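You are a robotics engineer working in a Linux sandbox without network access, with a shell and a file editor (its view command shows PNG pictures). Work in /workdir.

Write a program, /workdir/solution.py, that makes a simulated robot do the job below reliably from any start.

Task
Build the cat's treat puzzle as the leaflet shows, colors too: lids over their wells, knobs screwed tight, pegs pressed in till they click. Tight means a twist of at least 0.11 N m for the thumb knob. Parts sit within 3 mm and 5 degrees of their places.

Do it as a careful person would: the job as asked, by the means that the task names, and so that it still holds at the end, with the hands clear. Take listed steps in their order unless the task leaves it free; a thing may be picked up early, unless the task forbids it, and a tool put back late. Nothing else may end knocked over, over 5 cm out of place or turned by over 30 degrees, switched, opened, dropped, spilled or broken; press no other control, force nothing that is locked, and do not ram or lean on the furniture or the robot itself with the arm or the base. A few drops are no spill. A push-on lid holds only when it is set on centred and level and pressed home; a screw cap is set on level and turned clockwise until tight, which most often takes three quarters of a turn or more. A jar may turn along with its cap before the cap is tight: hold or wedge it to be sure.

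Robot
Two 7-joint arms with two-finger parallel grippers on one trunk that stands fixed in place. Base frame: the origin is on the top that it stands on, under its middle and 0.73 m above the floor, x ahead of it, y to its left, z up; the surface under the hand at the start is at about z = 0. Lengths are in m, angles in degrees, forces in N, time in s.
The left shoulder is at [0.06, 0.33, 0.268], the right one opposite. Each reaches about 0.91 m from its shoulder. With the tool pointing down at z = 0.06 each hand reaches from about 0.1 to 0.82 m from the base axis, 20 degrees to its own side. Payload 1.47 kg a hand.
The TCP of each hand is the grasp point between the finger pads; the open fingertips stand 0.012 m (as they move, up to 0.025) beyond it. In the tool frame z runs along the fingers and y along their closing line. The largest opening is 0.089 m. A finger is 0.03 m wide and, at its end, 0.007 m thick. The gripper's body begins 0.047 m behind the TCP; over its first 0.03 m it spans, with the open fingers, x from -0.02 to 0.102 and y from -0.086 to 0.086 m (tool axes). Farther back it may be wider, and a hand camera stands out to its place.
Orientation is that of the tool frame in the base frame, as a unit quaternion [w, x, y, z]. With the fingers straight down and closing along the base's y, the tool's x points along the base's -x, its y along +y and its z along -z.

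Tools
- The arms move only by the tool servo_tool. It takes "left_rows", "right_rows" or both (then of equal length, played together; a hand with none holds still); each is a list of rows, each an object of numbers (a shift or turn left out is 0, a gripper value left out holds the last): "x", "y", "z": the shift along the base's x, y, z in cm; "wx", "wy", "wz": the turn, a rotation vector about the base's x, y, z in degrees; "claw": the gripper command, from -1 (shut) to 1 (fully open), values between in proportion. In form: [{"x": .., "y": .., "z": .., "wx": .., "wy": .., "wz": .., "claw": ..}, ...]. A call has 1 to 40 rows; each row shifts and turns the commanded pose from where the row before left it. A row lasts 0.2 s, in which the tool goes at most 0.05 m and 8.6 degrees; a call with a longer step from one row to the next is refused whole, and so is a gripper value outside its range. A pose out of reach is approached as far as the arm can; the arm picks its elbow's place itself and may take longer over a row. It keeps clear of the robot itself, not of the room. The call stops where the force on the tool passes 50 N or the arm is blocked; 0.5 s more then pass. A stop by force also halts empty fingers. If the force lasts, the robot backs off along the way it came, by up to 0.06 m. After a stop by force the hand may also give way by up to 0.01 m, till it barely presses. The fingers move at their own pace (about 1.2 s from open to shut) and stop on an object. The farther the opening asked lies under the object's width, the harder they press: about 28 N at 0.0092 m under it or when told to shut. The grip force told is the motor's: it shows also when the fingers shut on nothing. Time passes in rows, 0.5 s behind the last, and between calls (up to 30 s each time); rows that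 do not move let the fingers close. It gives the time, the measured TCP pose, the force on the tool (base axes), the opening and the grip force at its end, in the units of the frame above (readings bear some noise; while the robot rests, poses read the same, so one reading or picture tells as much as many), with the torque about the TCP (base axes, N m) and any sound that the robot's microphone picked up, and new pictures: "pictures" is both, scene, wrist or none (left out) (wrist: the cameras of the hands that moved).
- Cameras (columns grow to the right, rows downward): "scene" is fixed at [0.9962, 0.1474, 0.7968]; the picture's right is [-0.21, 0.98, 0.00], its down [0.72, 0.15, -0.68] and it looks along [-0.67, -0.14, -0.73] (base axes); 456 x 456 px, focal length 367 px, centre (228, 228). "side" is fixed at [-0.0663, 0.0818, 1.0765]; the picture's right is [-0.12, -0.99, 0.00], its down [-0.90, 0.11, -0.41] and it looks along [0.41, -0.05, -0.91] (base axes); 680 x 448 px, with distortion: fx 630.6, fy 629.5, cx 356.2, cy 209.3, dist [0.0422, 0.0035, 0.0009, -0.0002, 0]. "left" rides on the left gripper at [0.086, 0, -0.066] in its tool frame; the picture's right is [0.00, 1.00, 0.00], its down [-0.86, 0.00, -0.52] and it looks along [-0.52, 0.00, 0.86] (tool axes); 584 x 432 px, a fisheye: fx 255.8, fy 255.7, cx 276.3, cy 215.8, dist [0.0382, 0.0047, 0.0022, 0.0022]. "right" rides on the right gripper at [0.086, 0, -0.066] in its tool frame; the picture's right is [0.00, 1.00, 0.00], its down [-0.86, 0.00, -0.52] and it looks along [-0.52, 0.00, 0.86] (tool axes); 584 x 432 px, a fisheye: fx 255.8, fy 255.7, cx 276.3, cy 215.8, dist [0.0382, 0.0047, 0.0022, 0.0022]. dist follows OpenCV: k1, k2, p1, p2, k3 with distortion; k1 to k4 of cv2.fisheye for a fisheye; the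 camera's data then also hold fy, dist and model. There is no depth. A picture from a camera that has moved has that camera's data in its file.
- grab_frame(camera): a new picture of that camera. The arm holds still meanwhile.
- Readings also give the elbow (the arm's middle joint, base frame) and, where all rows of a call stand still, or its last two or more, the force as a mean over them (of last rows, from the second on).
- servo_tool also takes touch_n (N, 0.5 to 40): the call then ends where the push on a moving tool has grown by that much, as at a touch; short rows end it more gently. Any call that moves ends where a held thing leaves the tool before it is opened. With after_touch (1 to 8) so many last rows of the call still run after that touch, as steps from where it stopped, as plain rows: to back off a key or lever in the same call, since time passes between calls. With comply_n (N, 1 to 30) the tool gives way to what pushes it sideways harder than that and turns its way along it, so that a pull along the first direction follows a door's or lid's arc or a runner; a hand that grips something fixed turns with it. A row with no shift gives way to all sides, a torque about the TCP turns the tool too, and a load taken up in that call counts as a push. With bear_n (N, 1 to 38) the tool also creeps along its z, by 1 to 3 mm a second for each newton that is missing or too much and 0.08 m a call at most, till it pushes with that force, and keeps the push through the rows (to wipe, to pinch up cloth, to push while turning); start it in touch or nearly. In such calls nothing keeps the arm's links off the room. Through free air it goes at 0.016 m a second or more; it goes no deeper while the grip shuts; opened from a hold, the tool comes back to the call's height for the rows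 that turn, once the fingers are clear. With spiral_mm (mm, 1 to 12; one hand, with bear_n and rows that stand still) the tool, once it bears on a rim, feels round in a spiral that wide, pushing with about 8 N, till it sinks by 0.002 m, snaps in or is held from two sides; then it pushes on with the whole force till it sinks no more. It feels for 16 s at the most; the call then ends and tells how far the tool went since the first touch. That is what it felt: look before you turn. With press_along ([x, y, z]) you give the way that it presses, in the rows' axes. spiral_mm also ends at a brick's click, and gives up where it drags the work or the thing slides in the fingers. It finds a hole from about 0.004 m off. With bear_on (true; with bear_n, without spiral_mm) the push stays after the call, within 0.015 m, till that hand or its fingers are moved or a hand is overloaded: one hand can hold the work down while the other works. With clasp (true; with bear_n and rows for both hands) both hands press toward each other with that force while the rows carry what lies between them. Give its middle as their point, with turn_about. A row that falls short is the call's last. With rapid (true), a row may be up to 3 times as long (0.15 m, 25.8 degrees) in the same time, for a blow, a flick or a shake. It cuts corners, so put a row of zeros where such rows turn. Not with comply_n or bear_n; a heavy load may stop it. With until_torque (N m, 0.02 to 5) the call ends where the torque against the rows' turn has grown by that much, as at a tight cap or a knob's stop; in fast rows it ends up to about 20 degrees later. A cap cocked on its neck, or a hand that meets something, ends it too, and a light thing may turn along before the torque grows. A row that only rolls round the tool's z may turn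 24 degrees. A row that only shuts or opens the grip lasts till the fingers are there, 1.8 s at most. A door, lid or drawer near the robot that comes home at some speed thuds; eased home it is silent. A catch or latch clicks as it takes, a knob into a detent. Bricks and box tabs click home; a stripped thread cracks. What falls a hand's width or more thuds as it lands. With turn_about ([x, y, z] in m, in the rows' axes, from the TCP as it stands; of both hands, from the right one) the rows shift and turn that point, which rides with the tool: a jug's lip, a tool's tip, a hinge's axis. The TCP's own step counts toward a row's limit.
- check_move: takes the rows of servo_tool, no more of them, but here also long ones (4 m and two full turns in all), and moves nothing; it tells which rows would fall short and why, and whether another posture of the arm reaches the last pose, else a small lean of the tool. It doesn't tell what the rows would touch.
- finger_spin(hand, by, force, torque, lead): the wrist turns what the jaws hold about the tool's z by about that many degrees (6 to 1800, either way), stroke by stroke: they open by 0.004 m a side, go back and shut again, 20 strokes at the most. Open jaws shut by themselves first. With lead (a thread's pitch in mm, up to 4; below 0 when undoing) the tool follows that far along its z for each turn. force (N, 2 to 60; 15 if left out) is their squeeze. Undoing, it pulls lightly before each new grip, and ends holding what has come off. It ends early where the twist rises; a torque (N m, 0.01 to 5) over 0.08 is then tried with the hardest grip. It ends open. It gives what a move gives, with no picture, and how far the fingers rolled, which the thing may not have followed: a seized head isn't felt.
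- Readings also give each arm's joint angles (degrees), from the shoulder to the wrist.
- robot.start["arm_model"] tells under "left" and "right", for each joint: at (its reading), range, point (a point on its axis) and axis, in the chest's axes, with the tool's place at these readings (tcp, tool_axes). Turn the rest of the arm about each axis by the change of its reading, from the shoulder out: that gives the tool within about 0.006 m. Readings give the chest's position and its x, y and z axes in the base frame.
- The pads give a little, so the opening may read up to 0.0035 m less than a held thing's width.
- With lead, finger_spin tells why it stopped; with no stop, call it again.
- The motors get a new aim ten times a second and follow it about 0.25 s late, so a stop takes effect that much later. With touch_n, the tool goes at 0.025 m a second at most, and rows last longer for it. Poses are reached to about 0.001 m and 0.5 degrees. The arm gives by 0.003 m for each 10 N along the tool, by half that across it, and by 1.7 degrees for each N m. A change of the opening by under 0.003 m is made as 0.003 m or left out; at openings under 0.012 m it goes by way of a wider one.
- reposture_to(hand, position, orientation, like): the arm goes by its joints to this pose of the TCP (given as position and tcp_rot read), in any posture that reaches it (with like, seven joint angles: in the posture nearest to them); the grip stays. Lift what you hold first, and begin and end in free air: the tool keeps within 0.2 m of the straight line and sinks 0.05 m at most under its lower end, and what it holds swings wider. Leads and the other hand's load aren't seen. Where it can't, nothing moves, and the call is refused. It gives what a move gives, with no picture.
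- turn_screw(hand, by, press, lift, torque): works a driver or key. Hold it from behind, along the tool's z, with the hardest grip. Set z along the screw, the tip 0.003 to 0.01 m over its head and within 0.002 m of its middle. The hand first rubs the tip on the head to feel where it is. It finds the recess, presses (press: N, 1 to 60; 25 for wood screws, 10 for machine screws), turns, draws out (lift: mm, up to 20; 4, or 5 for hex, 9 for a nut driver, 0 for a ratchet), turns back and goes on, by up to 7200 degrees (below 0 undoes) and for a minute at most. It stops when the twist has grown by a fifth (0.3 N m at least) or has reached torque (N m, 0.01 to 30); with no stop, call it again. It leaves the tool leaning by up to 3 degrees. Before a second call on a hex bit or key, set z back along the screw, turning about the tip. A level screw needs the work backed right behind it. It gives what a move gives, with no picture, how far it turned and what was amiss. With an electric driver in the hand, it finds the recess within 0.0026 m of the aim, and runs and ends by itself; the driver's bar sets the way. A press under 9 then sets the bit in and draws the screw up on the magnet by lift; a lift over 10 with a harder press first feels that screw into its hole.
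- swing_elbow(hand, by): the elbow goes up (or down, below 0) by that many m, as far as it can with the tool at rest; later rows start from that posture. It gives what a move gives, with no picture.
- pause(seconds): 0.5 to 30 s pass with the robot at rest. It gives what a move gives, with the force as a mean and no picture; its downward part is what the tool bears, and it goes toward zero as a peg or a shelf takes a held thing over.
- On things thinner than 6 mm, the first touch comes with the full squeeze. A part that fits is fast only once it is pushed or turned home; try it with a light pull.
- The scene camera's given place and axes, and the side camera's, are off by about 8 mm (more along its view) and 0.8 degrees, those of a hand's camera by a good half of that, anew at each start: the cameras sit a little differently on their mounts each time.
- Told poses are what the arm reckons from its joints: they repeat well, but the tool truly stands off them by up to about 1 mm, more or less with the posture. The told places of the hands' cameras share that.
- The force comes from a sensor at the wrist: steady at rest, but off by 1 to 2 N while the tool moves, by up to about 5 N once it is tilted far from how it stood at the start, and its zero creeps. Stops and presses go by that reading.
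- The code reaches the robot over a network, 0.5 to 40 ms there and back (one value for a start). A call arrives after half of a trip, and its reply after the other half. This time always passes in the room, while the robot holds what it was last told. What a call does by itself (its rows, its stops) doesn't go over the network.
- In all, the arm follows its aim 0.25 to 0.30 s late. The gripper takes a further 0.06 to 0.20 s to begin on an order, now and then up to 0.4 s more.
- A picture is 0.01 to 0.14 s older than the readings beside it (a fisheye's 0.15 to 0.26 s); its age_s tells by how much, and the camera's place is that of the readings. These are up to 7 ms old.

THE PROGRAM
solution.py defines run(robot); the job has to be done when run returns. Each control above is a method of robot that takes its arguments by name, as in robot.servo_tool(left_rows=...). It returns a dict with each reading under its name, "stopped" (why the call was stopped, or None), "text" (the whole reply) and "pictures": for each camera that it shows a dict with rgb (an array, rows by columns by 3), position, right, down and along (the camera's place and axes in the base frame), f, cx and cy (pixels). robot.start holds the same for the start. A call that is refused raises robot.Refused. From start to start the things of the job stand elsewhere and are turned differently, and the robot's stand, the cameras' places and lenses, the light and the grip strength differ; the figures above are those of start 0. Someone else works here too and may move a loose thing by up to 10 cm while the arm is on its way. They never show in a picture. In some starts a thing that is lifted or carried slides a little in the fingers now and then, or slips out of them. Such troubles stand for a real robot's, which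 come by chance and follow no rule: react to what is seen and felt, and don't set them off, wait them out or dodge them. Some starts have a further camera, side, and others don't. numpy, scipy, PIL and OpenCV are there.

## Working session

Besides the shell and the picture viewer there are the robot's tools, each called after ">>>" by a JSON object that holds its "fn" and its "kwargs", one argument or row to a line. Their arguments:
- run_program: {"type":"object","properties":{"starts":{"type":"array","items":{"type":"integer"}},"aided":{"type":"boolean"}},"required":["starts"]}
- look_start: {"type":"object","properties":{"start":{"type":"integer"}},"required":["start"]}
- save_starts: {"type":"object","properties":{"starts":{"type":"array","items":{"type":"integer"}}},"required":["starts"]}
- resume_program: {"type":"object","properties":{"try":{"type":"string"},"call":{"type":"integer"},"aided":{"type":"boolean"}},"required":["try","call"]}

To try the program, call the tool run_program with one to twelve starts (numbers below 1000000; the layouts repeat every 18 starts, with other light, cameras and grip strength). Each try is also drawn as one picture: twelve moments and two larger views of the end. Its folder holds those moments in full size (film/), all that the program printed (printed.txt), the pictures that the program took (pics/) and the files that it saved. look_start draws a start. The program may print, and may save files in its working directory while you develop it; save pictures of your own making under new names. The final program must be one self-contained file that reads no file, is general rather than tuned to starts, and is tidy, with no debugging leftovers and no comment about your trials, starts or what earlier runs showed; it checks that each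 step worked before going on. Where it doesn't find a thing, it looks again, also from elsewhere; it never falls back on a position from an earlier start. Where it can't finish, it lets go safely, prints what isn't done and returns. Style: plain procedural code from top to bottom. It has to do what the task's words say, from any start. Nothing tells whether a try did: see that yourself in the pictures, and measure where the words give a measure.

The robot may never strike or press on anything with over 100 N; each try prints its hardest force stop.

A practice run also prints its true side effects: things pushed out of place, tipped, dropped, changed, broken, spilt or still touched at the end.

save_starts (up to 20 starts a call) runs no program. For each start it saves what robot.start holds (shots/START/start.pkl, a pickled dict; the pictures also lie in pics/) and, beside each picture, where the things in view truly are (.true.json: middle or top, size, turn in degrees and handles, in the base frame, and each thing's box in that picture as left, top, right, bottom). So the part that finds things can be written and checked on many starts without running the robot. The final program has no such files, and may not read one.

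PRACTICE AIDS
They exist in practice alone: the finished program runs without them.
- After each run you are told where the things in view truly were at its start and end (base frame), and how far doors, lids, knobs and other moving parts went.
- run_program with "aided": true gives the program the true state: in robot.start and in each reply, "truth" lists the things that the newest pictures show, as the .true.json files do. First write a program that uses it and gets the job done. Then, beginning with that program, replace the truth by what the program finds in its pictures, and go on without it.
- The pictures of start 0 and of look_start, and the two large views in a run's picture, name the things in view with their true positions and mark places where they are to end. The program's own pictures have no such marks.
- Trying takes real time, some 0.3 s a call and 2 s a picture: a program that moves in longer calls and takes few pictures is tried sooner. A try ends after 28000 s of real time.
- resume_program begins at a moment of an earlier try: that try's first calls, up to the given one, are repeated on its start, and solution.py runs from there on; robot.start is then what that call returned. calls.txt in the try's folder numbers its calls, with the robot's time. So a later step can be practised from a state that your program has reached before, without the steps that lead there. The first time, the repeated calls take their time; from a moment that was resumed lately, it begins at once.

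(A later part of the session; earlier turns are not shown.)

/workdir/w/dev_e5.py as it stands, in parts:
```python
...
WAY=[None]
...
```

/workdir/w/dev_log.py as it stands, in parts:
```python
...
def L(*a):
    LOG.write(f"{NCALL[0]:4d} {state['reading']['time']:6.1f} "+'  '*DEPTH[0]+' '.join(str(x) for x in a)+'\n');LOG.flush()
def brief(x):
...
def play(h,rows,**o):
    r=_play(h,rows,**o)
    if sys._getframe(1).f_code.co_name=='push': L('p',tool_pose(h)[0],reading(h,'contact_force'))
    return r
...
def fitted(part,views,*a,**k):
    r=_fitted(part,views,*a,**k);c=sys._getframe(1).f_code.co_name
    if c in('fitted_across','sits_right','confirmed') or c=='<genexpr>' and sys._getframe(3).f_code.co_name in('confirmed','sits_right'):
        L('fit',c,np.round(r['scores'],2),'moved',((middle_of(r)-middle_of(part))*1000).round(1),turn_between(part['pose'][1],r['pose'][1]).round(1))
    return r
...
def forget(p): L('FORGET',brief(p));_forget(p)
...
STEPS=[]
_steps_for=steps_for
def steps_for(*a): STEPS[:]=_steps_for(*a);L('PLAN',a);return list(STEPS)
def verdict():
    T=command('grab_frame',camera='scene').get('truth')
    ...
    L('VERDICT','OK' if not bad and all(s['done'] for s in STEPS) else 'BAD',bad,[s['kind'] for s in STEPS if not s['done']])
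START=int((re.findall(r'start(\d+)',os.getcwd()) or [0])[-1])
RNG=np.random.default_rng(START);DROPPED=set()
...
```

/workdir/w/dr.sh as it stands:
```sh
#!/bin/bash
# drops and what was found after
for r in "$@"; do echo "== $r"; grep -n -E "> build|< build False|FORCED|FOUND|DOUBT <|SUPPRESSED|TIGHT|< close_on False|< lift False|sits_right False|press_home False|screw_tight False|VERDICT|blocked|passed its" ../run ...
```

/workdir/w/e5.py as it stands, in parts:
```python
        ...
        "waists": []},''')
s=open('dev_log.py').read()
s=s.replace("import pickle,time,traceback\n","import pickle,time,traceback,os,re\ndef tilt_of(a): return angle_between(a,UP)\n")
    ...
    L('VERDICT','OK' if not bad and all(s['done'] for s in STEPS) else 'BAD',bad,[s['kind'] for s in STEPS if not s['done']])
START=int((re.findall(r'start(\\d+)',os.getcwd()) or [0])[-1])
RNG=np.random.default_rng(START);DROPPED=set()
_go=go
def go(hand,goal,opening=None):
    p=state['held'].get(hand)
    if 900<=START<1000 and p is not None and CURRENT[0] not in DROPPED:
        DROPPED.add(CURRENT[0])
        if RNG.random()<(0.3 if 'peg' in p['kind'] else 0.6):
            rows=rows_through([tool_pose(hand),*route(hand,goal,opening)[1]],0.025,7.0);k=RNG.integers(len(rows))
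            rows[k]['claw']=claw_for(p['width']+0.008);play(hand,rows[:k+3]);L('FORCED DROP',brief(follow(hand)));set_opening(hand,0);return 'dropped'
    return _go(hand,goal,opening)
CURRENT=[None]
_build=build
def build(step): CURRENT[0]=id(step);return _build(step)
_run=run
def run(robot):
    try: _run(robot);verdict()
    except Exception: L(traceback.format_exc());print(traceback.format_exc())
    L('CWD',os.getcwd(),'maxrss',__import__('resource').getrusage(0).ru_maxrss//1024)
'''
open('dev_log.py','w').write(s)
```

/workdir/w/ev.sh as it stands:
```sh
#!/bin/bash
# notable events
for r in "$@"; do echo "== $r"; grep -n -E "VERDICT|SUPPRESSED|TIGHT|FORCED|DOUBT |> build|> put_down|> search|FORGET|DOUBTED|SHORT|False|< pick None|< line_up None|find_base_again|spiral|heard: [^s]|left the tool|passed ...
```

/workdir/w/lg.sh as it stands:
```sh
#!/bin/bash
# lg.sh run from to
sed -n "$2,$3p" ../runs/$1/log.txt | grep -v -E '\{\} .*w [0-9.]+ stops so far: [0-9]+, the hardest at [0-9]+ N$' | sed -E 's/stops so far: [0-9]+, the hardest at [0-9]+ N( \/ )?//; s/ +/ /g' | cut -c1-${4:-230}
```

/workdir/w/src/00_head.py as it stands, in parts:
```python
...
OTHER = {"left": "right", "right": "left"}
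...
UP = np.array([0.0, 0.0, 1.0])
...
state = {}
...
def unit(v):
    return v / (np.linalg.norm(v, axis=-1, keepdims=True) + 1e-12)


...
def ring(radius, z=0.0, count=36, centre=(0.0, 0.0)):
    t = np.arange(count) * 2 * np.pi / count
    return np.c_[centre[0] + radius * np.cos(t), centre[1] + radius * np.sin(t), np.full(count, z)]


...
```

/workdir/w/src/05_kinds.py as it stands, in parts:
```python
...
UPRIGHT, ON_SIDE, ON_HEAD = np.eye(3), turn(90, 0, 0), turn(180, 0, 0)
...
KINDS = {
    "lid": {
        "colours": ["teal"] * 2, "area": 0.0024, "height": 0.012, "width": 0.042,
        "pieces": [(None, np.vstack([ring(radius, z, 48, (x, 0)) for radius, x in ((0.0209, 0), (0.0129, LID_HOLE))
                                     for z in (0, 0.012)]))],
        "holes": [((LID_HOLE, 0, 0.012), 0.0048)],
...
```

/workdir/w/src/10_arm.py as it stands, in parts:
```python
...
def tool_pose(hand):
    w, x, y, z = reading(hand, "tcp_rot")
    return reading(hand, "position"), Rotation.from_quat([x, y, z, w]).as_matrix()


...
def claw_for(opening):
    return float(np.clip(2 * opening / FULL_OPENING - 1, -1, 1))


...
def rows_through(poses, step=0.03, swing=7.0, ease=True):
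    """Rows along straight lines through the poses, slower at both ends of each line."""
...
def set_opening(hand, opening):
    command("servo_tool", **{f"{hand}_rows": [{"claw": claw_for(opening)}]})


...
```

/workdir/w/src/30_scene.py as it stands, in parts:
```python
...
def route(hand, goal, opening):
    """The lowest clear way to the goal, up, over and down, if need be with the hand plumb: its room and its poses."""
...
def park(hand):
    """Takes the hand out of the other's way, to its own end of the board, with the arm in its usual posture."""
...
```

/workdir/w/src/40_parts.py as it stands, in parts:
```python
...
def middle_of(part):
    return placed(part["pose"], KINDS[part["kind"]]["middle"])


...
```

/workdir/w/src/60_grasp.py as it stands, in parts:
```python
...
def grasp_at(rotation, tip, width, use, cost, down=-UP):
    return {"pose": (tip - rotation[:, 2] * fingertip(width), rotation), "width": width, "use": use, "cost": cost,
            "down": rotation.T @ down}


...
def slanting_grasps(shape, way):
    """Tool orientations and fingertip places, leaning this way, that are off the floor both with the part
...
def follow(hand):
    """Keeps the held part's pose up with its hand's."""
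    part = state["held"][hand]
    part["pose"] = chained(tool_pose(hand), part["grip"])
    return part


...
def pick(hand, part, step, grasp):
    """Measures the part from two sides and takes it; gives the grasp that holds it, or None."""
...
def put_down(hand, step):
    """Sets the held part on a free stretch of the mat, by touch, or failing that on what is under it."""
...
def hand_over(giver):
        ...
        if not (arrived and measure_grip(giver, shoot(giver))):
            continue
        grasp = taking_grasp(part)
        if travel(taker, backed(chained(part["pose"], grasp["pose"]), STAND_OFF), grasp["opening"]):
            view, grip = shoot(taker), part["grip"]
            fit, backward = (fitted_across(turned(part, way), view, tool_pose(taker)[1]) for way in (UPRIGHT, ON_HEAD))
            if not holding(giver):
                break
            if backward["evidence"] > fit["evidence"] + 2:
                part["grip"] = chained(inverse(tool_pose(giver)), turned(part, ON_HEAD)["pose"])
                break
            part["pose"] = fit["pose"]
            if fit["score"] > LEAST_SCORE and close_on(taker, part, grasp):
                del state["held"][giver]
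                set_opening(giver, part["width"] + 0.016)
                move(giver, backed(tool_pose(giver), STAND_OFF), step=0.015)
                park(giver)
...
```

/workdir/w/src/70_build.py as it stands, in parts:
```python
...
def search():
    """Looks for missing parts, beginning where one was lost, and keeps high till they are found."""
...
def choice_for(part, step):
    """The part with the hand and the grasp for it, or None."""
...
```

```bash
cd /workdir/w && sed -i 's/fit\["evidence"\] + 2:/fit["evidence"] + 4:/' src/60_grasp.py && python3 - <<'EOF'
s=open('dev_log.py').read()
i=s.index('START=int(');
s=s[:i]+'''START=int((re.findall(r'start(\\d+)',os.getcwd()) or [0])[-1])
MODE=START//100 if 900<=START<1500 else 0
ONLY={10:('lid','knob'),11:('cup',),12:('post','drum'),13:('short peg','tall peg'),14:('lid','knob','cup')}.get(MODE)
RNG=np.random.default_rng(START);DROPPED=[]
def steps_for(*a):
    STEPS[:]=[s for s in _steps_for(*a) if ONLY is None or s['kind'] in ONLY];L('PLAN',a)
    if MODE==14: upset()
    return list(STEPS)
_go=go
def go(hand,goal,opening=None):
    p=state['held'].get(hand)
    key=(CURRENT[0],sys._getframe(2).f_code.co_name)
    if MODE and MODE!=14 and p is not None and key[1]!='put_down' and DROPPED.count(key)<1 and (MODE!=9 or not any(k[0]==key[0] for k in DROPPED)):
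        DROPPED.append(key)
        if RNG.random()<((0.3 if 'peg' in p['kind'] else 0.6) if MODE==9 else 0.7 if 'peg' in p['kind'] or key[1]=='hand_over' else 1):
            rows=rows_through([tool_pose(hand),*route(hand,goal,opening)[1]],0.025,7.0);k=RNG.integers(len(rows))
            rows[k]['claw']=claw_for(p['width']+0.008);play(hand,rows[:k+3]);L('FORCED DROP',brief(follow(hand)));set_opening(hand,0);return 'dropped'
    r=_go(hand,goal,opening)
    if r=='no clear way': L('NO WAY',hand,brief(goal))
    return r
CURRENT=[None]
_build=build
def build(step): CURRENT[0]=id(step);return _build(step)
_grasps_of=grasps_of
def lay(part):
    s=KINDS[part['kind']]
    return [grasp_at(r,tip,s['width'],'tip',0,way) for way in ring(1.0,count=24) for r,tip in slanting_grasps(s,way)]
def stand_on_head(part):
    s=KINDS[part['kind']];d=unit(-part['pose'][1][2]*[1,1,0])
    return [grasp_at(ON_HEAD@r,ON_HEAD@tip+s['height']*UP,s['width'],'tip',0,UP) for r,tip in slanting_grasps(s,ON_HEAD@d)]
def force(part,step,gen):
    global grasps_of
    grasps_of=gen;c=choice_for(part,step);g=None
    if c: park(OTHER[c[1]]);g=pick(c[1],part,step,c[2])
    grasps_of=_grasps_of
    if g: put_down(c[1],step);L('LAID',brief(part))
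    return g
def upset():
    S={s['kind']:s for s in STEPS}
    for kind in('knob','cup'):
        n=0
        for p in [p for p in state['parts'] if p['kind']==kind]:
            if n<2 and force(p,S[kind],lay):
                if n==0: force(p,S[kind],stand_on_head)
                n+=1;state['lost at']=middle_of(p);forget(p);search()
_run=run
def run(robot):
    try: _run(robot);verdict()
    except Exception: L(traceback.format_exc());print(traceback.format_exc())
    L('CWD',os.getcwd(),'maxrss',__import__('resource').getrusage(0).ru_maxrss//1024)
'''
s=s.replace("def steps_for(*a): STEPS[:]=_steps_for(*a);L('PLAN',a);return list(STEPS)\n","")
s=s.replace("""c=='<genexpr>' and sys._getframe(3).f_code.co_name in('confirmed','sits_right')""","""c=='best_fit' and sys._getframe(2).f_code.co_name in('confirmed','sits_right')""")
s=s.replace("np.round(r['scores'],2),'moved'","np.round(r['scores'],2),round(r['evidence']),'moved'")
open('dev_log.py','w').write(s)
EOF
sed -i 's/SUPPRESSED|TIGHT|/SUPPRESSED|TIGHT|NO WAY|LAID|/' ev.sh dr.sh
./mk.sh dev_log.py; python3 --version
```

```text
Python 3.13.15
```

>>> {"fn": "run_program", "kwargs": {
  "starts": [1405,1410,1204,1205,1006,1107],
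  "aided": true
}}

```text
start 1405: the program ran to its end; ended at 1623 s after 814 calls; force stops 0; side effects: none; picture: runs/017_start1405/film.png
truly, at the start (base frame, m): treat cup middle [0.142, 0.159, 0.028], turned 174.0 degrees; treat cup middle [0.198, 0.327, 0.028], turned 10.0 degrees; treat cup middle [0.171, 0.082, 0.028], turned -59.0 degrees; swivel lid middle [0.325, -0.229, 0.015], turned -90.0 degrees; swivel lid middle [0.366, -0.412, 0.013], turned -96.0 degrees; forked post middle [0.425, 0.3, 0.059], turned -90.0 degrees; forked post middle [0.425, 0.23, 0.059], turned -90.0 degrees; tipping drum middle [0.346, 0.368, 0.045], turned -21.0 degrees; tall peg middle [0.405, -0.177, 0.018], turned 118.0 degrees; short peg middle [0.55, -0.325, 0.009], turned -155.0 degrees; short peg middle [0.284, -0.304, 0.018], turned 155.0 degrees; tall peg middle [0.371, -0.33, 0.018], turned 124.0 degrees; thumb knob middle [0.263, -0.24, 0.019], turned -49.0 degrees; thumb knob middle [0.22, -0.394, 0.019], turned 23.0 degrees; puzzle base middle [0.315, 0.0, 0.033], turned -90.0 degrees; blue project board middle [0.31, 0.0, 0.013], turned -90.0 degrees
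truly, at the end (base frame, m): treat cup middle [0.245, 0.1, 0.039], turned -179.0 degrees; treat cup middle [0.248, 0.019, 0.039], turned -165.0 degrees; treat cup middle [0.25, -0.06, 0.039], turned -33.0 degrees; swivel lid middle [0.329, 0.11, 0.04], turned -33.0 degrees; swivel lid middle [0.312, 0.002, 0.04], turned -88.0 degrees; forked post middle [0.425, 0.3, 0.059], turned -90.0 degrees; forked post middle [0.425, 0.229, 0.059], turned -91.0 degrees; tipping drum middle [0.403, 0.358, 0.045], turned -21.0 degrees; tall peg middle [0.404, -0.175, 0.018], turned 118.0 degrees; short peg middle [0.55, -0.325, 0.009], turned -155.0 degrees; short peg middle [0.281, -0.303, 0.018], turned 157.0 degrees; tall peg middle [0.369, -0.328, 0.018], turned 125.0 degrees; thumb knob middle [0.311, 0.026, 0.057], turned 40.0 degrees; thumb knob middle [0.312, 0.083, 0.03], turned -178.0 degrees; address label middle [0.19, 0.51, 0.077], turned -90.0 degrees; label feeder middle [0.216, 0.51, 0.04], turned -90.0 degrees
Not done: the white knob at [0.002 0.122] on the base.

start 1410: the program ran to its end; ended at 1091 s after 440 calls; force stops 0; side effects: none; picture: runs/017_start1410/film.png
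truly, at the start (base frame, m): treat cup middle [0.218, 0.038, 0.028], turned 48.0 degrees; treat cup middle [0.197, 0.316, 0.028], turned 135.0 degrees; treat cup middle [0.285, 0.386, 0.028], turned 70.0 degrees; swivel lid middle [0.375, -0.179, 0.015], turned -90.0 degrees; swivel lid middle [0.34, -0.325, 0.015], turned -157.0 degrees; forked post middle [0.475, 0.35, 0.059], turned -90.0 degrees; forked post middle [0.475, 0.28, 0.059], turned -90.0 degrees; tipping drum middle [0.393, 0.32, 0.045], turned -90.0 degrees; tall peg middle [0.517, 0.028, 0.018], turned 128.0 degrees; short peg middle [0.441, -0.285, 0.018], turned 98.0 degrees; short peg middle [0.523, -0.304, 0.018], turned -179.0 degrees; tall peg middle [0.588, -0.348, 0.009], turned 174.0 degrees; thumb knob middle [0.232, -0.194, 0.019], turned -15.0 degrees; thumb knob middle [0.22, -0.292, 0.019], turned -88.0 degrees; puzzle base middle [0.365, 0.05, 0.033], turned -90.0 degrees; blue project board middle [0.36, 0.05, 0.013], turned -90.0 degrees
truly, at the end (base frame, m): treat cup middle [0.341, 0.154, 0.039], turned -10.0 degrees; treat cup middle [0.334, 0.075, 0.039], turned 0.0 degrees; treat cup middle [0.327, -0.004, 0.039], turned 80.0 degrees; swivel lid middle [0.428, 0.162, 0.04], turned -25.0 degrees; swivel lid middle [0.391, 0.051, 0.04], turned -106.0 degrees; forked post middle [0.475, 0.35, 0.059], turned -90.0 degrees; forked post middle [0.475, 0.28, 0.059], turned -90.0 degrees; tipping drum middle [0.393, 0.32, 0.045], turned -90.0 degrees; tall peg middle [0.515, 0.028, 0.018], turned -177.0 degrees; short peg middle [0.444, -0.285, 0.018], turned -7.0 degrees; short peg middle [0.523, -0.301, 0.018], turned 100.0 degrees; tall peg middle [0.588, -0.348, 0.009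], turned 174.0 degrees; thumb knob middle [0.398, 0.075, 0.057], turned 98.0 degrees; thumb knob middle [0.406, 0.171, 0.057], turned 77.0 degrees; address label middle [0.24, 0.56, 0.077], turned -90.0 degrees; red shorts middle [0.304, -0.529, 0.033], its own corners (two of the hem, then the upper outer ends) [[0.258, -0.519, 0.001], [0.267, -0.648, 0.001], [0.371, -0.647, 0.005], [0.397, -0.499, 0.002]], the middle of its top edge [0.324, -0.605, 0.001], 18% lying open

start 1204: the program ran to its end; ended at 436 s after 257 calls; force stops 0; side effects: none; picture: runs/017_start1204/film.png
truly, at the start (base frame, m): treat cup middle [0.241, 0.316, 0.028], turned 126.0 degrees; treat cup middle [0.209, 0.175, 0.028], turned -11.0 degrees; treat cup middle [0.187, 0.413, 0.028], turned -171.0 degrees; swivel lid middle [0.343, -0.177, 0.015], turned -86.0 degrees; swivel lid middle [0.402, -0.327, 0.015], turned 23.0 degrees; forked post middle [0.475, 0.35, 0.059], turned -90.0 degrees; forked post middle [0.475, 0.28, 0.059], turned -90.0 degrees; tipping drum middle [0.399, 0.393, 0.045], turned -98.0 degrees; tall peg middle [0.522, -0.076, 0.018], turned -179.0 degrees; short peg middle [0.33, -0.262, 0.018], turned -155.0 degrees; short peg middle [0.597, -0.365, 0.009], turned -41.0 degrees; tall peg middle [0.515, -0.236, 0.018], turned 172.0 degrees; thumb knob middle [0.195, -0.173, 0.019], turned 95.0 degrees; thumb knob middle [0.288, -0.28, 0.019], turned -55.0 degrees; puzzle base middle [0.365, 0.05, 0.033], turned -90.0 degrees; blue project board middle [0.36, 0.05, 0.013], turned -90.0 degrees
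truly, at the end (base frame, m): treat cup middle [0.241, 0.316, 0.028], turned 126.0 degrees; treat cup middle [0.209, 0.175, 0.028], turned -11.0 degrees; treat cup middle [0.187, 0.413, 0.028], turned -171.0 degrees; swivel lid middle [0.343, -0.177, 0.015], turned -86.0 degrees; swivel lid middle [0.402, -0.327, 0.015], turned 23.0 degrees; forked post middle [0.433, 0.082, 0.07], turned -90.0 degrees; forked post middle [0.433, 0.162, 0.07], turned -90.0 degrees; tipping drum middle [0.433, 0.122, 0.096], turned -90.0 degrees; tall peg middle [0.522, -0.076, 0.018], turned -179.0 degrees; short peg middle [0.33, -0.262, 0.018], turned -155.0 degrees; short peg middle [0.597, -0.365, 0.009], turned -41.0 degrees; tall peg middle [0.515, -0.236, 0.018], turned 172.0 degrees; thumb knob middle [0.195, -0.173, 0.019], turned 95.0 degrees; thumb knob middle [0.288, -0.28, 0.019], turned -55.0 degrees; red shorts middle [0.303, -0.529, 0.034], its own corners (two of the hem, then the upper outer ends) [[0.258, -0.519, 0.001], [0.267, -0.648, 0.001], [0.371, -0.648, 0.005], [0.397, -0.499, 0.002]], the middle of its top edge [0.324, -0.605, 0.001], 18% lying open; address label middle [0.24, 0.56, 0.077], turned -90.0 degrees

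start 1205: the program ran to its end; ended at 398 s after 247 calls; force stops 0; side effects: none; picture: runs/017_start1205/film.png
truly, at the start (base frame, m): treat cup middle [0.212, 0.23, 0.028], turned 18.0 degrees; treat cup middle [0.229, 0.408, 0.026], turned -113.0 degrees; treat cup middle [0.201, 0.149, 0.028], turned -33.0 degrees; swivel lid middle [0.346, -0.228, 0.015], turned -69.0 degrees; swivel lid middle [0.418, -0.365, 0.015], turned -154.0 degrees; forked post middle [0.475, 0.3, 0.059], turned -90.0 degrees; forked post middle [0.475, 0.23, 0.059], turned -90.0 degrees; tipping drum middle [0.327, 0.261, 0.045], turned 141.0 degrees; tall peg middle [0.493, -0.009, 0.018], turned -175.0 degrees; short peg middle [0.439, -0.278, 0.018], turned 170.0 degrees; short peg middle [0.53, -0.285, 0.018], turned 107.0 degrees; tall peg middle [0.524, -0.382, 0.018], turned 96.0 degrees; thumb knob middle [0.191, -0.086, 0.019], turned 36.0 degrees; thumb knob middle [0.299, -0.372, 0.019], turned 46.0 degrees; puzzle base middle [0.365, 0.0, 0.033], turned -90.0 degrees; blue project board middle [0.36, 0.0, 0.013], turned -90.0 degrees
truly, at the end (base frame, m): treat cup middle [0.212, 0.23, 0.028], turned 18.0 degrees; treat cup middle [0.229, 0.409, 0.026], turned -113.0 degrees; treat cup middle [0.201, 0.149, 0.028], turned -33.0 degrees; swivel lid middle [0.346, -0.228, 0.015], turned -69.0 degrees; swivel lid middle [0.418, -0.365, 0.015], turned -154.0 degrees; forked post middle [0.433, 0.115, 0.071], turned -90.0 degrees; forked post middle [0.433, 0.062, 0.064], turned -90.0 degrees; tipping drum middle [0.327, 0.261, 0.045], turned 141.0 degrees; tall peg middle [0.493, -0.009, 0.018], turned -175.0 degrees; short peg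 middle [0.439, -0.278, 0.018], turned 170.0 degrees; short peg middle [0.53, -0.285, 0.018], turned 107.0 degrees; tall peg middle [0.524, -0.382, 0.018], turned 96.0 degrees; thumb knob middle [0.191, -0.086, 0.019], turned 36.0 degrees; thumb knob middle [0.299, -0.372, 0.019], turned 46.0 degrees; address label middle [0.24, 0.51, 0.077], turned -90.0 degrees; label feeder middle [0.266, 0.51, 0.04], turned -90.0 degrees
Not done: the brown post at [0.068 0.112] on the base.
Not done: the brown post at [0.068 0.032] on the base.
Not done: the white drum at [0.068 0.072] on the base.

start 1006: the program ran to its end; ended at 819 s after 289 calls; force stops 0; side effects: none; picture: runs/017_start1006/film.png
truly, at the start (base frame, m): treat cup middle [0.241, 0.316, 0.028], turned 126.0 degrees; treat cup middle [0.209, 0.175, 0.028], turned -11.0 degrees; treat cup middle [0.187, 0.413, 0.028], turned -171.0 degrees; swivel lid middle [0.343, -0.177, 0.015], turned -86.0 degrees; swivel lid middle [0.402, -0.327, 0.015], turned 23.0 degrees; forked post middle [0.475, 0.35, 0.059], turned -90.0 degrees; forked post middle [0.475, 0.28, 0.059], turned -90.0 degrees; tipping drum middle [0.399, 0.393, 0.045], turned -98.0 degrees; tall peg middle [0.522, -0.076, 0.018], turned -179.0 degrees; short peg middle [0.33, -0.262, 0.018], turned -155.0 degrees; short peg middle [0.597, -0.365, 0.009], turned -41.0 degrees; tall peg middle [0.515, -0.236, 0.018], turned 172.0 degrees; thumb knob middle [0.195, -0.173, 0.019], turned 95.0 degrees; thumb knob middle [0.288, -0.28, 0.019], turned -55.0 degrees; puzzle base middle [0.365, 0.05, 0.033], turned -90.0 degrees; blue project board middle [0.36, 0.05, 0.013], turned -90.0 degrees
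truly, at the end (base frame, m): treat cup middle [0.241, 0.316, 0.028], turned 126.0 degrees; treat cup middle [0.209, 0.175, 0.028], turned -11.0 degrees; treat cup middle [0.187, 0.413, 0.028], turned -171.0 degrees; swivel lid middle [0.367, 0.051, 0.04], turned -90.0 degrees; swivel lid middle [0.366, 0.148, 0.04], turned -90.0 degrees; forked post middle [0.475, 0.35, 0.059], turned -90.0 degrees; forked post middle [0.475, 0.28, 0.059], turned -90.0 degrees; tipping drum middle [0.399, 0.393, 0.045], turned -98.0 degrees; tall peg middle [0.522, -0.076, 0.018], turned -179.0 degrees; short peg middle [0.33, -0.262, 0.018], turned -155.0 degrees; short peg middle [0.597, -0.365, 0.009], turned -41.0 degrees; tall peg middle [0.515, -0.236, 0.018], turned 172.0 degrees; thumb knob middle [0.367, 0.075, 0.057], turned 46.0 degrees; thumb knob middle [0.366, 0.172, 0.057], turned -48.0 degrees; red shorts middle [0.303, -0.529, 0.034], its own corners (two of the hem, then the upper outer ends) [[0.258, -0.519, 0.001], [0.267, -0.648, 0.001], [0.371, -0.648, 0.005], [0.397, -0.499, 0.002]], the middle of its top edge [0.324, -0.605, 0.001], 18% lying open; address label middle [0.24, 0.56, 0.077], turned -90.0 degrees

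start 1107: the program ran to its end; ended at 579 s after 344 calls; force stops 0; side effects: none; picture: runs/017_start1107/film.png
truly, at the start (base frame, m): treat cup middle [0.218, 0.355, 0.028], turned 47.0 degrees; treat cup middle [0.314, 0.425, 0.028], turned 144.0 degrees; treat cup middle [0.224, 0.285, 0.028], turned 159.0 degrees; swivel lid middle [0.375, -0.179, 0.015], turned -90.0 degrees; swivel lid middle [0.538, -0.356, 0.014], turned -109.0 degrees; forked post middle [0.475, 0.35, 0.059], turned -90.0 degrees; forked post middle [0.475, 0.28, 0.059], turned -90.0 degrees; tipping drum middle [0.452, 0.429, 0.045], turned -53.0 degrees; tall peg middle [0.501, 0.001, 0.018], turned -153.0 degrees; short peg middle [0.535, -0.072, 0.018], turned 176.0 degrees; short peg middle [0.433, -0.325, 0.018], turned 75.0 degrees; tall peg middle [0.437, -0.275, 0.018], turned 164.0 degrees; thumb knob middle [0.22, -0.199, 0.019], turned -118.0 degrees; thumb knob middle [0.252, -0.26, 0.019], turned -81.0 degrees; puzzle base middle [0.365, 0.05, 0.033], turned -90.0 degrees; treat puzzle leaflet middle [0.657, 0.05, 0.133], turned -90.0 degrees
truly, at the end (base frame, m): treat cup middle [0.303, 0.149, 0.039], turned 23.0 degrees; treat cup middle [0.303, 0.071, 0.039], turned 102.0 degrees; treat cup middle [0.303, -0.011, 0.039], turned -173.0 degrees; swivel lid middle [0.375, -0.179, 0.015], turned -90.0 degrees; swivel lid middle [0.538, -0.356, 0.014], turned -109.0 degrees; forked post middle [0.475, 0.35, 0.059], turned -90.0 degrees; forked post middle [0.475, 0.28, 0.059], turned -90.0 degrees; tipping drum middle [0.452, 0.429, 0.045], turned -53.0 degrees; tall peg middle [0.501, 0.001, 0.018], turned -153.0 degrees; short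 peg middle [0.535, -0.072, 0.018], turned 176.0 degrees; short peg middle [0.433, -0.325, 0.018], turned 74.0 degrees; tall peg middle [0.437, -0.275, 0.018], turned 164.0 degrees; thumb knob middle [0.22, -0.199, 0.019], turned -118.0 degrees; thumb knob middle [0.252, -0.26, 0.019], turned -81.0 degrees; red shorts middle [0.303, -0.529, 0.034], its own corners (two of the hem, then the upper outer ends) [[0.258, -0.519, 0.001], [0.267, -0.648, 0.001], [0.371, -0.648, 0.005], [0.397, -0.499, 0.002]], the middle of its top edge [0.324, -0.605, 0.001], 18% lying open; address label middle [0.24, 0.56, 0.077], turned -90.0 degrees
```

```bash
cd /workdir/w; ./dr.sh 017_start1410 017_start1405 017_start1205
```

```text
== 017_start1410
   76: LAID <white knob [ 0.340 -0.270 0.023] tilt90.0 yaw-160.0>
   106: LAID <white knob [ 0.339 -0.269 0.018] tilt179.9 yaw170.8>
   111: FOUND <white knob [ 0.339 -0.269 0.019] tilt179.3 yaw7.2> 0.77
   136: LAID <white knob [ 0.231 -0.194 0.018] tilt0.0 yaw21.8>
   141: FOUND <white knob [ 0.232 -0.194 0.019 ] tilt0.6 yaw-0.4> 0.72
   149: DOUBT <red cup [0.217 0.038 0.027] tilt1.7 yaw25.5>
   172: FOUND <red cup [ 0.228 -0.028 0.029] tilt0.6 yaw21.4> 0.61
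265: > build (<step knob white [0.002 0.
   347: < screw_tight False  
   372: < screw_tight False  
   378: FOUND <white knob [0.339 0.184 0.044 ] tilt2.3 yaw-11.2> 0.56
528: > build (<step cup red [-0.062 0.1 
   541: DOUBT <red cup [ 0.228 -0.028 0.027] tilt0.1 yaw16.4>
   548: FOUND <red cup [ 0.228 -0.033 0.025] tilt11.8 yaw12.2> 0.53
674: > build (<step cup blue [-0.062 -0.
   722: VERDICT BAD ['lid [23.7 14.3 0. ] tilt0 dy70', 'lid [-4.4 -0.1 0. ] tilt0 dy-11'] []
== 017_start1405
   75: LAID <white knob [0.330 0.321 0.021] tilt90.3 yaw0.3>
   82: FOUND <white knob [0.331 0.320 0.022] tilt90.9 yaw0.1> 0.61
   109: LAID <white knob [0.330 0.261 0.021] tilt90.0 yaw112.8>
   116: FOUND <white knob [0.330 0.262 0.022] tilt91.6 yaw118.0> 0.53
   144: * servo_tool right {} [0.125 0.165 0.353] F [-1.2 0. 0.4] w 0.054 right hand out of reach, approached as 
   170: LAID <yellow cup [0.197 0.326 0.028] tilt1.5 yaw21.2>
   177: FOUND <yellow cup [0.198 0.327 0.032] tilt1.2 yaw13.0> 0.79
   202: LAID <blue cup [0.171 0.082 0.028] tilt1.1 yaw15.7>
   207: FOUND <blue cup [0.171 0.082 0.028] tilt0.7 yaw5.9> 0.49
300: > build (<step knob white [0.002 0.
   310: DOUBT <white drum [0.346 0.368 0.044] tilt0.1 yaw159.7>
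   317: FOUND <white drum [0.403 0.358 0.044] tilt0.2 yaw158.4> 0.64
   363: < screw_tight False  
   371: FOUND <white knob [0.315 0.121 0.06 ] tilt85.9 yaw80.7> 0.57
   382: DOUBT <white knob [0.315 0.121 0.06 ] tilt85.9 yaw80.7>
   389: FOUND <white knob [0.316 0.120 0.061] tilt85.9 yaw91.5> 0.36
   512: DOUBT <white knob [0.313 0.121 0.069] tilt0.2 yaw-180.0>
   519: FOUND <white knob [0.298 0.068 0.046] tilt82.9 yaw44.0> 0.5
   538: DOUBT <white knob [0.298 0.067 0.047] tilt90.0 yaw43.7>
   545: FOUND <white knob [0.299 0.069 0.048] tilt90.0 yaw123.4> 0.66
   642: < screw_tight False  
   645: < build False  
646: > build (<step knob white [0.002 0.
   770: < screw_tight False  
   782: FOUND <white knob [0.312 0.023 0.062] tilt1.3 yaw14.4> 0.48
1062: > build (<step knob white [0.002 0
   1087: < build False  
   1088: VERDICT BAD ['lid [19.7 10.4 0. ] tilt0 dy55', 'knob [ 3.3 -40.5 -27. ] tilt0 dy0'] ['knob']
== 017_start1205
   76: FORCED DROP <brown post [0.458 0.180 0.113] tilt0.4 yaw90.2>
   121: < close_on False  
   179: < sits_right False  
   180: DOUBT <brown post [0.433 0.111 0.070] tilt0.1 yaw-90.1>
   186: FOUND <brown post [0.432 0.114 0.07 ] tilt3.8 yaw-90.9> 0.48
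   187: FOUND <brown post [0.432 0.115 0.085] tilt3.8 yaw-0.9> 0.32
   207: < close_on False  
   227: < close_on False  
   247: < close_on False  
   270: < build False  
271: > build (<step post brown [ 0.068 0
   276: < build False  
277: > build (<step post brown [ 0.068 0
   282: < build False  
283: > build (<step post brown [ 0.068 0
   288: < build False  
   289: VERDICT BAD ['post [-0.3 3.7 1. ] tilt4 dy0', 'post [-0.1 30.7 -6. ] tilt50 dy0', 'drum [-106.2 189.7 -51
```

```bash
cd /workdir/w && ./lg.sh 017_start1410 112 137 200 | grep -v -E "fit |rims|> "; echo ....; ./lg.sh 017_start1410 265 440 260 | grep -v -E "fit |rims|> " | sed 's/the force on the tool.*//'
```

```text
 102 185.8 < search None cpu0.6 
 105 190.3 shoot right 26
 105 190.3 confirmed True <white knob [ 0.2318 -0.1937 0.0187] tilt0.0 yaw11.5>
 108 195.6 shoot right 27
 108 195.6 confirmed True <white knob [ 0.2318 -0.1937 0.0187] tilt0.0 yaw21.8>
 112 201.7 * servo_tool right {'touch_n': 4} [ 0.2437 -0.1958 0.0387] F [ 0.5 0.1 -0.1] w 0.0396 
 113 203.1 < close_on True cpu0.0 grip [ 4.6657 -0. 32.0137] axis [-0.5034 0.0008 -0.864 ] x [ 0.7483 -0.4996 -0.4364]
 114 204.6 < lift True cpu0.0 
 115 207.8 * servo_tool right {'touch_n': 4} [ 0.2434 -0.1962 0.0386] F [ 0.6 -0.6 0.5] w 0.0277 stopped in row 8 (right hand): TOUCH
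 117 211.0 < put_down None cpu1.0 
 117 211.0 LAID <white knob [ 0.2314 -0.1945 0.0186] tilt0.0 yaw21.8>
 117 211.0 FORGET <white knob [ 0.2314 -0.1945 0.0186] tilt0.0 yaw21.8>
....
 196 332.4 shoot right 45
 196 332.4 confirmed True <white knob [ 0.339 -0.2695 0.0187] tilt180.0 yaw9.5>
 199 336.9 shoot right 46
 199 336.9 confirmed True <white knob [ 0.3391 -0.2695 0.0187] tilt180.0 yaw28.1>
 203 342.5 * servo_tool right {'touch_n': 4} [ 0.3333 -0.2583 0.039 ] F [ 0.3 -0.4 0.4] w 0.0399 
 204 343.9 < close_on True cpu0.0 grip [-5.8214 0. 15.0011] axis [0.4993 0.0067 0.8664] x [-0.0009 1. -0.0072]
 205 345.4 < lift True cpu0.0 
 205 345.4 < line_up None cpu0.2 
 205 345.4 < set_in False cpu0.2 
 207 357.5 * servo_tool right {'touch_n': 4} [ 0.3466 -0.252 0.0349] F [ 0. -0.2 1.3] w 0.0271 stopped in row 6 (right hand): TOUCH
 209 360.4 < put_down None cpu2.0 
 212 366.5 shoot right 47
 212 366.5 confirmed True <white knob [ 0.3409 -0.2706 0.0227] tilt90.0 yaw163.4>
 215 370.4 shoot right 48
 215 370.4 confirmed True <white knob [ 0.341 -0.2706 0.0226] tilt90.0 yaw164.2>
 219 376.0 * servo_tool right {'touch_n': 4} [ 0.337 -0.2869 0.0394] F [ 0.8 -0.4 0.2] w 0.0403 
 220 377.4 < close_on True cpu0.0 grip [-14.8585 0. 27.9254] axis [ 0.8682 0.0031 -0.4963] x [-0.008 0.9999 -0.0079]
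 221 378.9 < lift True cpu0.0 
 224 388.6 shoot right 49
 224 388.6 measure_grip True grip [-14.9044 0.0954 27.8809] axis [ 0.8682 0.003 -0.4963] x [-0.008 0.9999 -0.0079]
 224 388.6 measure_base True [0.3653 0.0502 0.0339] [ 0.07 -0.05 -0.08]
 226 390.4 < line_up [[0.002 0.122 0.013] tilt180.0 yaw180.0] cpu0.5 
 226 390.4 height_over 13.9
 227 391.7 * servo_tool right {'touch_n': 4} [0.3672 0.1552 0.0811] F [ 1.2 -0.1 0.7] w 0.0267 stopped in row 4 (right hand): TOUCH
 227 391.7 height_over 7.3
 227 391.7 height_over 7.3
 227 391.7 height_over 7.3
 227 391.7 < lower_in True cpu0.0 
 228 403.1 * finger_spin right {'hand': 'right', 'by': 900, 'lead': 1.25, 'torque': 0.16} [0.3673 0.1549 0.081 ] F [ 1. -0.1 -0.2] w 0.0416 fingers rolled: 1.0 / strokes: 2 / stopped: the twist at the wrist rose to the torque asked for
 229 419.6 * finger_spin right {'hand': 'right', 'by': -900, 'lead': -1.25, 'force': 40} [0.3586 0.1413 0.0763] F [ 1.1 -0.3 -0.1] w 0.0314 fingers rolled: -141.0 / strokes: 3 / stopped: it has come off its thread and is still held
 230 420.3 < screw_tight False cpu0.0 
 230 420.3 height_over 2.5
 231 421.7 * servo_tool right {'comply_n': 2} [0.3586 0.1413 0.0763] F [ 0.9 -0.1 -0.3] w 0.0314 
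 232 423.4 * servo_tool right {'touch_n': 4} [0.3592 0.1406 0.0973] F [ 1.1 -0.3 -0.3] w 0.0314 
 232 423.4 < lift True cpu0.0 
 233 426.4 * servo_tool right {} [0.3628 0.143 0.1125] F [ 0.9 -0.3 0.1] w 0.0314 right hand out of reach, approached as far as the arm can: row 11 (row 11: joint 1, 7 at its end (1 is at the shoulder); short by 0.003 m and 3.0 degrees)
 237 441.2 shoot right 50
 237 441.2 measure_grip True grip [-14.0294 0.7375 28.7409] axis [ 0.8682 0.0031 -0.4962] x [-0.0081 0.9999 -0.0079]
 237 441.2 measure_base True [0.3653 0.0502 0.0339] [ 0.07 -0.05 -0.08]
 240 443.7 < line_up [[0.002 0.122 0.013] tilt180.0 yaw180.0] cpu0.6 
 240 443.7 height_over 13.9
 241 445.5 * servo_tool right {'touch_n': 4} [0.3663 0.1546 0.0688] F [ 1. -0.2 -0.4] w 0.0314 
 241 445.5 height_over -4.6
 241 445.5 height_over -4.6
 241 445.5 height_over -4.6
 241 445.5 < lower_in True cpu0.0 
 242 475.6 * finger_spin right {'hand': 'right', 'by': 900, 'lead': 1.25, 'torque': 0.16} [0.3646 0.1534 0.0721] F [ 1.2 -0.4 0.1] w 0.0 fingers rolled: 40.0 / strokes: 1 / stopped: the grip shut on nothing
 243 477.7 * finger_spin right {'hand': 'right', 'by': -900, 'lead': -1.25, 'force': 40} [0.3646 0.1535 0.0721] F [ 1.2 -0.2 0.1] w 0.0 fingers rolled: 0.0 / strokes: 0 / stopped: the jaws are shut, and hold nothing
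 244 478.4 < screw_tight False cpu0.1 
 244 478.4 FORGET <white knob [0.3636 0.1712 0.0554] tilt13.4 yaw-7.6>
 244 478.4 < set_in False cpu1.2 
 250 489.6 shoot left 51
 253 495.4 shoot left 52
 253 495.4 < search None cpu0.7 
 256 501.5 shoot left 53
 256 501.5 confirmed True <white knob [0.3389 0.1848 0.0439] tilt0.0 yaw-2.0>
 259 508.2 shoot left 54
 259 508.2 confirmed True <white knob [0.339 0.1845 0.0438] tilt0.0 yaw-4.2>
 263 513.8 * servo_tool left {'touch_n': 4} [0.3393 0.184 0.0642] F [0. 0.5 0. ] w 0.0399 
 264 515.1 < close_on True cpu0.0 grip [-0.7832 0. 30.3893] axis [ 0.0055 0.0046 -1. ] x [ 0.8674 -0.4975 0.0024]
 265 516.5 * servo_tool left {'comply_n': 2} [0.3387 0.1829 0.0642] F [ 0.1 0.1 -0.1] w 0.0277 
 266 518.4 * servo_tool left {'touch_n': 4} [0.3386 0.1838 0.0899] F [ 0.2 0.1 -0.4] w 0.0277 
 266 518.4 < lift True cpu0.0 
 269 521.6 shoot left 55
 269 521.6 measure_grip True grip [-0.63 0.1885 30.553 ] axis [ 0.0054 0.0046 -1. ] x [ 0.8674 -0.4975 0.0024]
 269 521.6 measure_base False [0.3653 0.0502 0.0339] [ 0.07 -0.05 -0.08]
 272 525.6 shoot left 56
 272 525.6 measure_base True [0.3937 0.0499 0.0338] [ 0. -0. -5.16]
 272 525.6 < find_base_again None cpu0.6 
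 275 530.1 shoot left 57
 275 530.1 measure_grip True grip [-0.4678 0.3268 30.7234] axis [ 0.0054 0.0045 -1. ] x [ 0.8674 -0.4975 0.0024]
 275 530.1 measure_base True [0.3924 0.0499 0.0338] [ 0. 0. -5.18]
 278 532.7 < line_up [[0.002 0.122 0.013] tilt180.0 yaw150.0] cpu1.5 
 278 532.7 height_over 14.9
 279 534.2 * servo_tool left {'touch_n': 4} [0.4063 0.1712 0.0843] F [-0.1 0.3 0.3] w 0.0277 stopped in row 5 (left hand): TOUCH
 279 534.2 height_over 6.7
 279 534.2 height_over 6.7
 279 534.2 height_over 6.7
 279 534.2 < lower_in True cpu0.0 
 280 595.7 * finger_spin left {'hand': 'left', 'by': 900, 'lead': 1.25, 'torque': 0.16} [0.4066 0.1714 0.0815] F [-0.1 0.1 -0.2] w 0.0413 fingers rolled: 900.0 / strokes: 7
 281 659.1 * finger_spin left {'hand': 'left', 'by': 900, 'lead': 1.25, 'torque': 0.16} [0.4065 0.1718 0.0781] F [ 0. -0.1 -0.2] w 0.0416 fingers rolled: 900.0 / strokes: 7
 282 695.5 * finger_spin left {'hand': 'left', 'by': 900, 'lead': 1.25, 'torque': 0.16} [0.4061 0.172 0.0771] F [ 0.2 0.3 -0.2] w 0.0416 fingers rolled: 343.0 / strokes: 5 / stopped: the twist at the wrist rose to the torque asked for
 282 695.5 < screw_tight True cpu0.2 
 286 699.3 shoot left 58
 289 703.3 shoot left 59
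 289 703.3 measure_base True [0.3933 0.0496 0.0339] [ 0. 0. -5.16]
```

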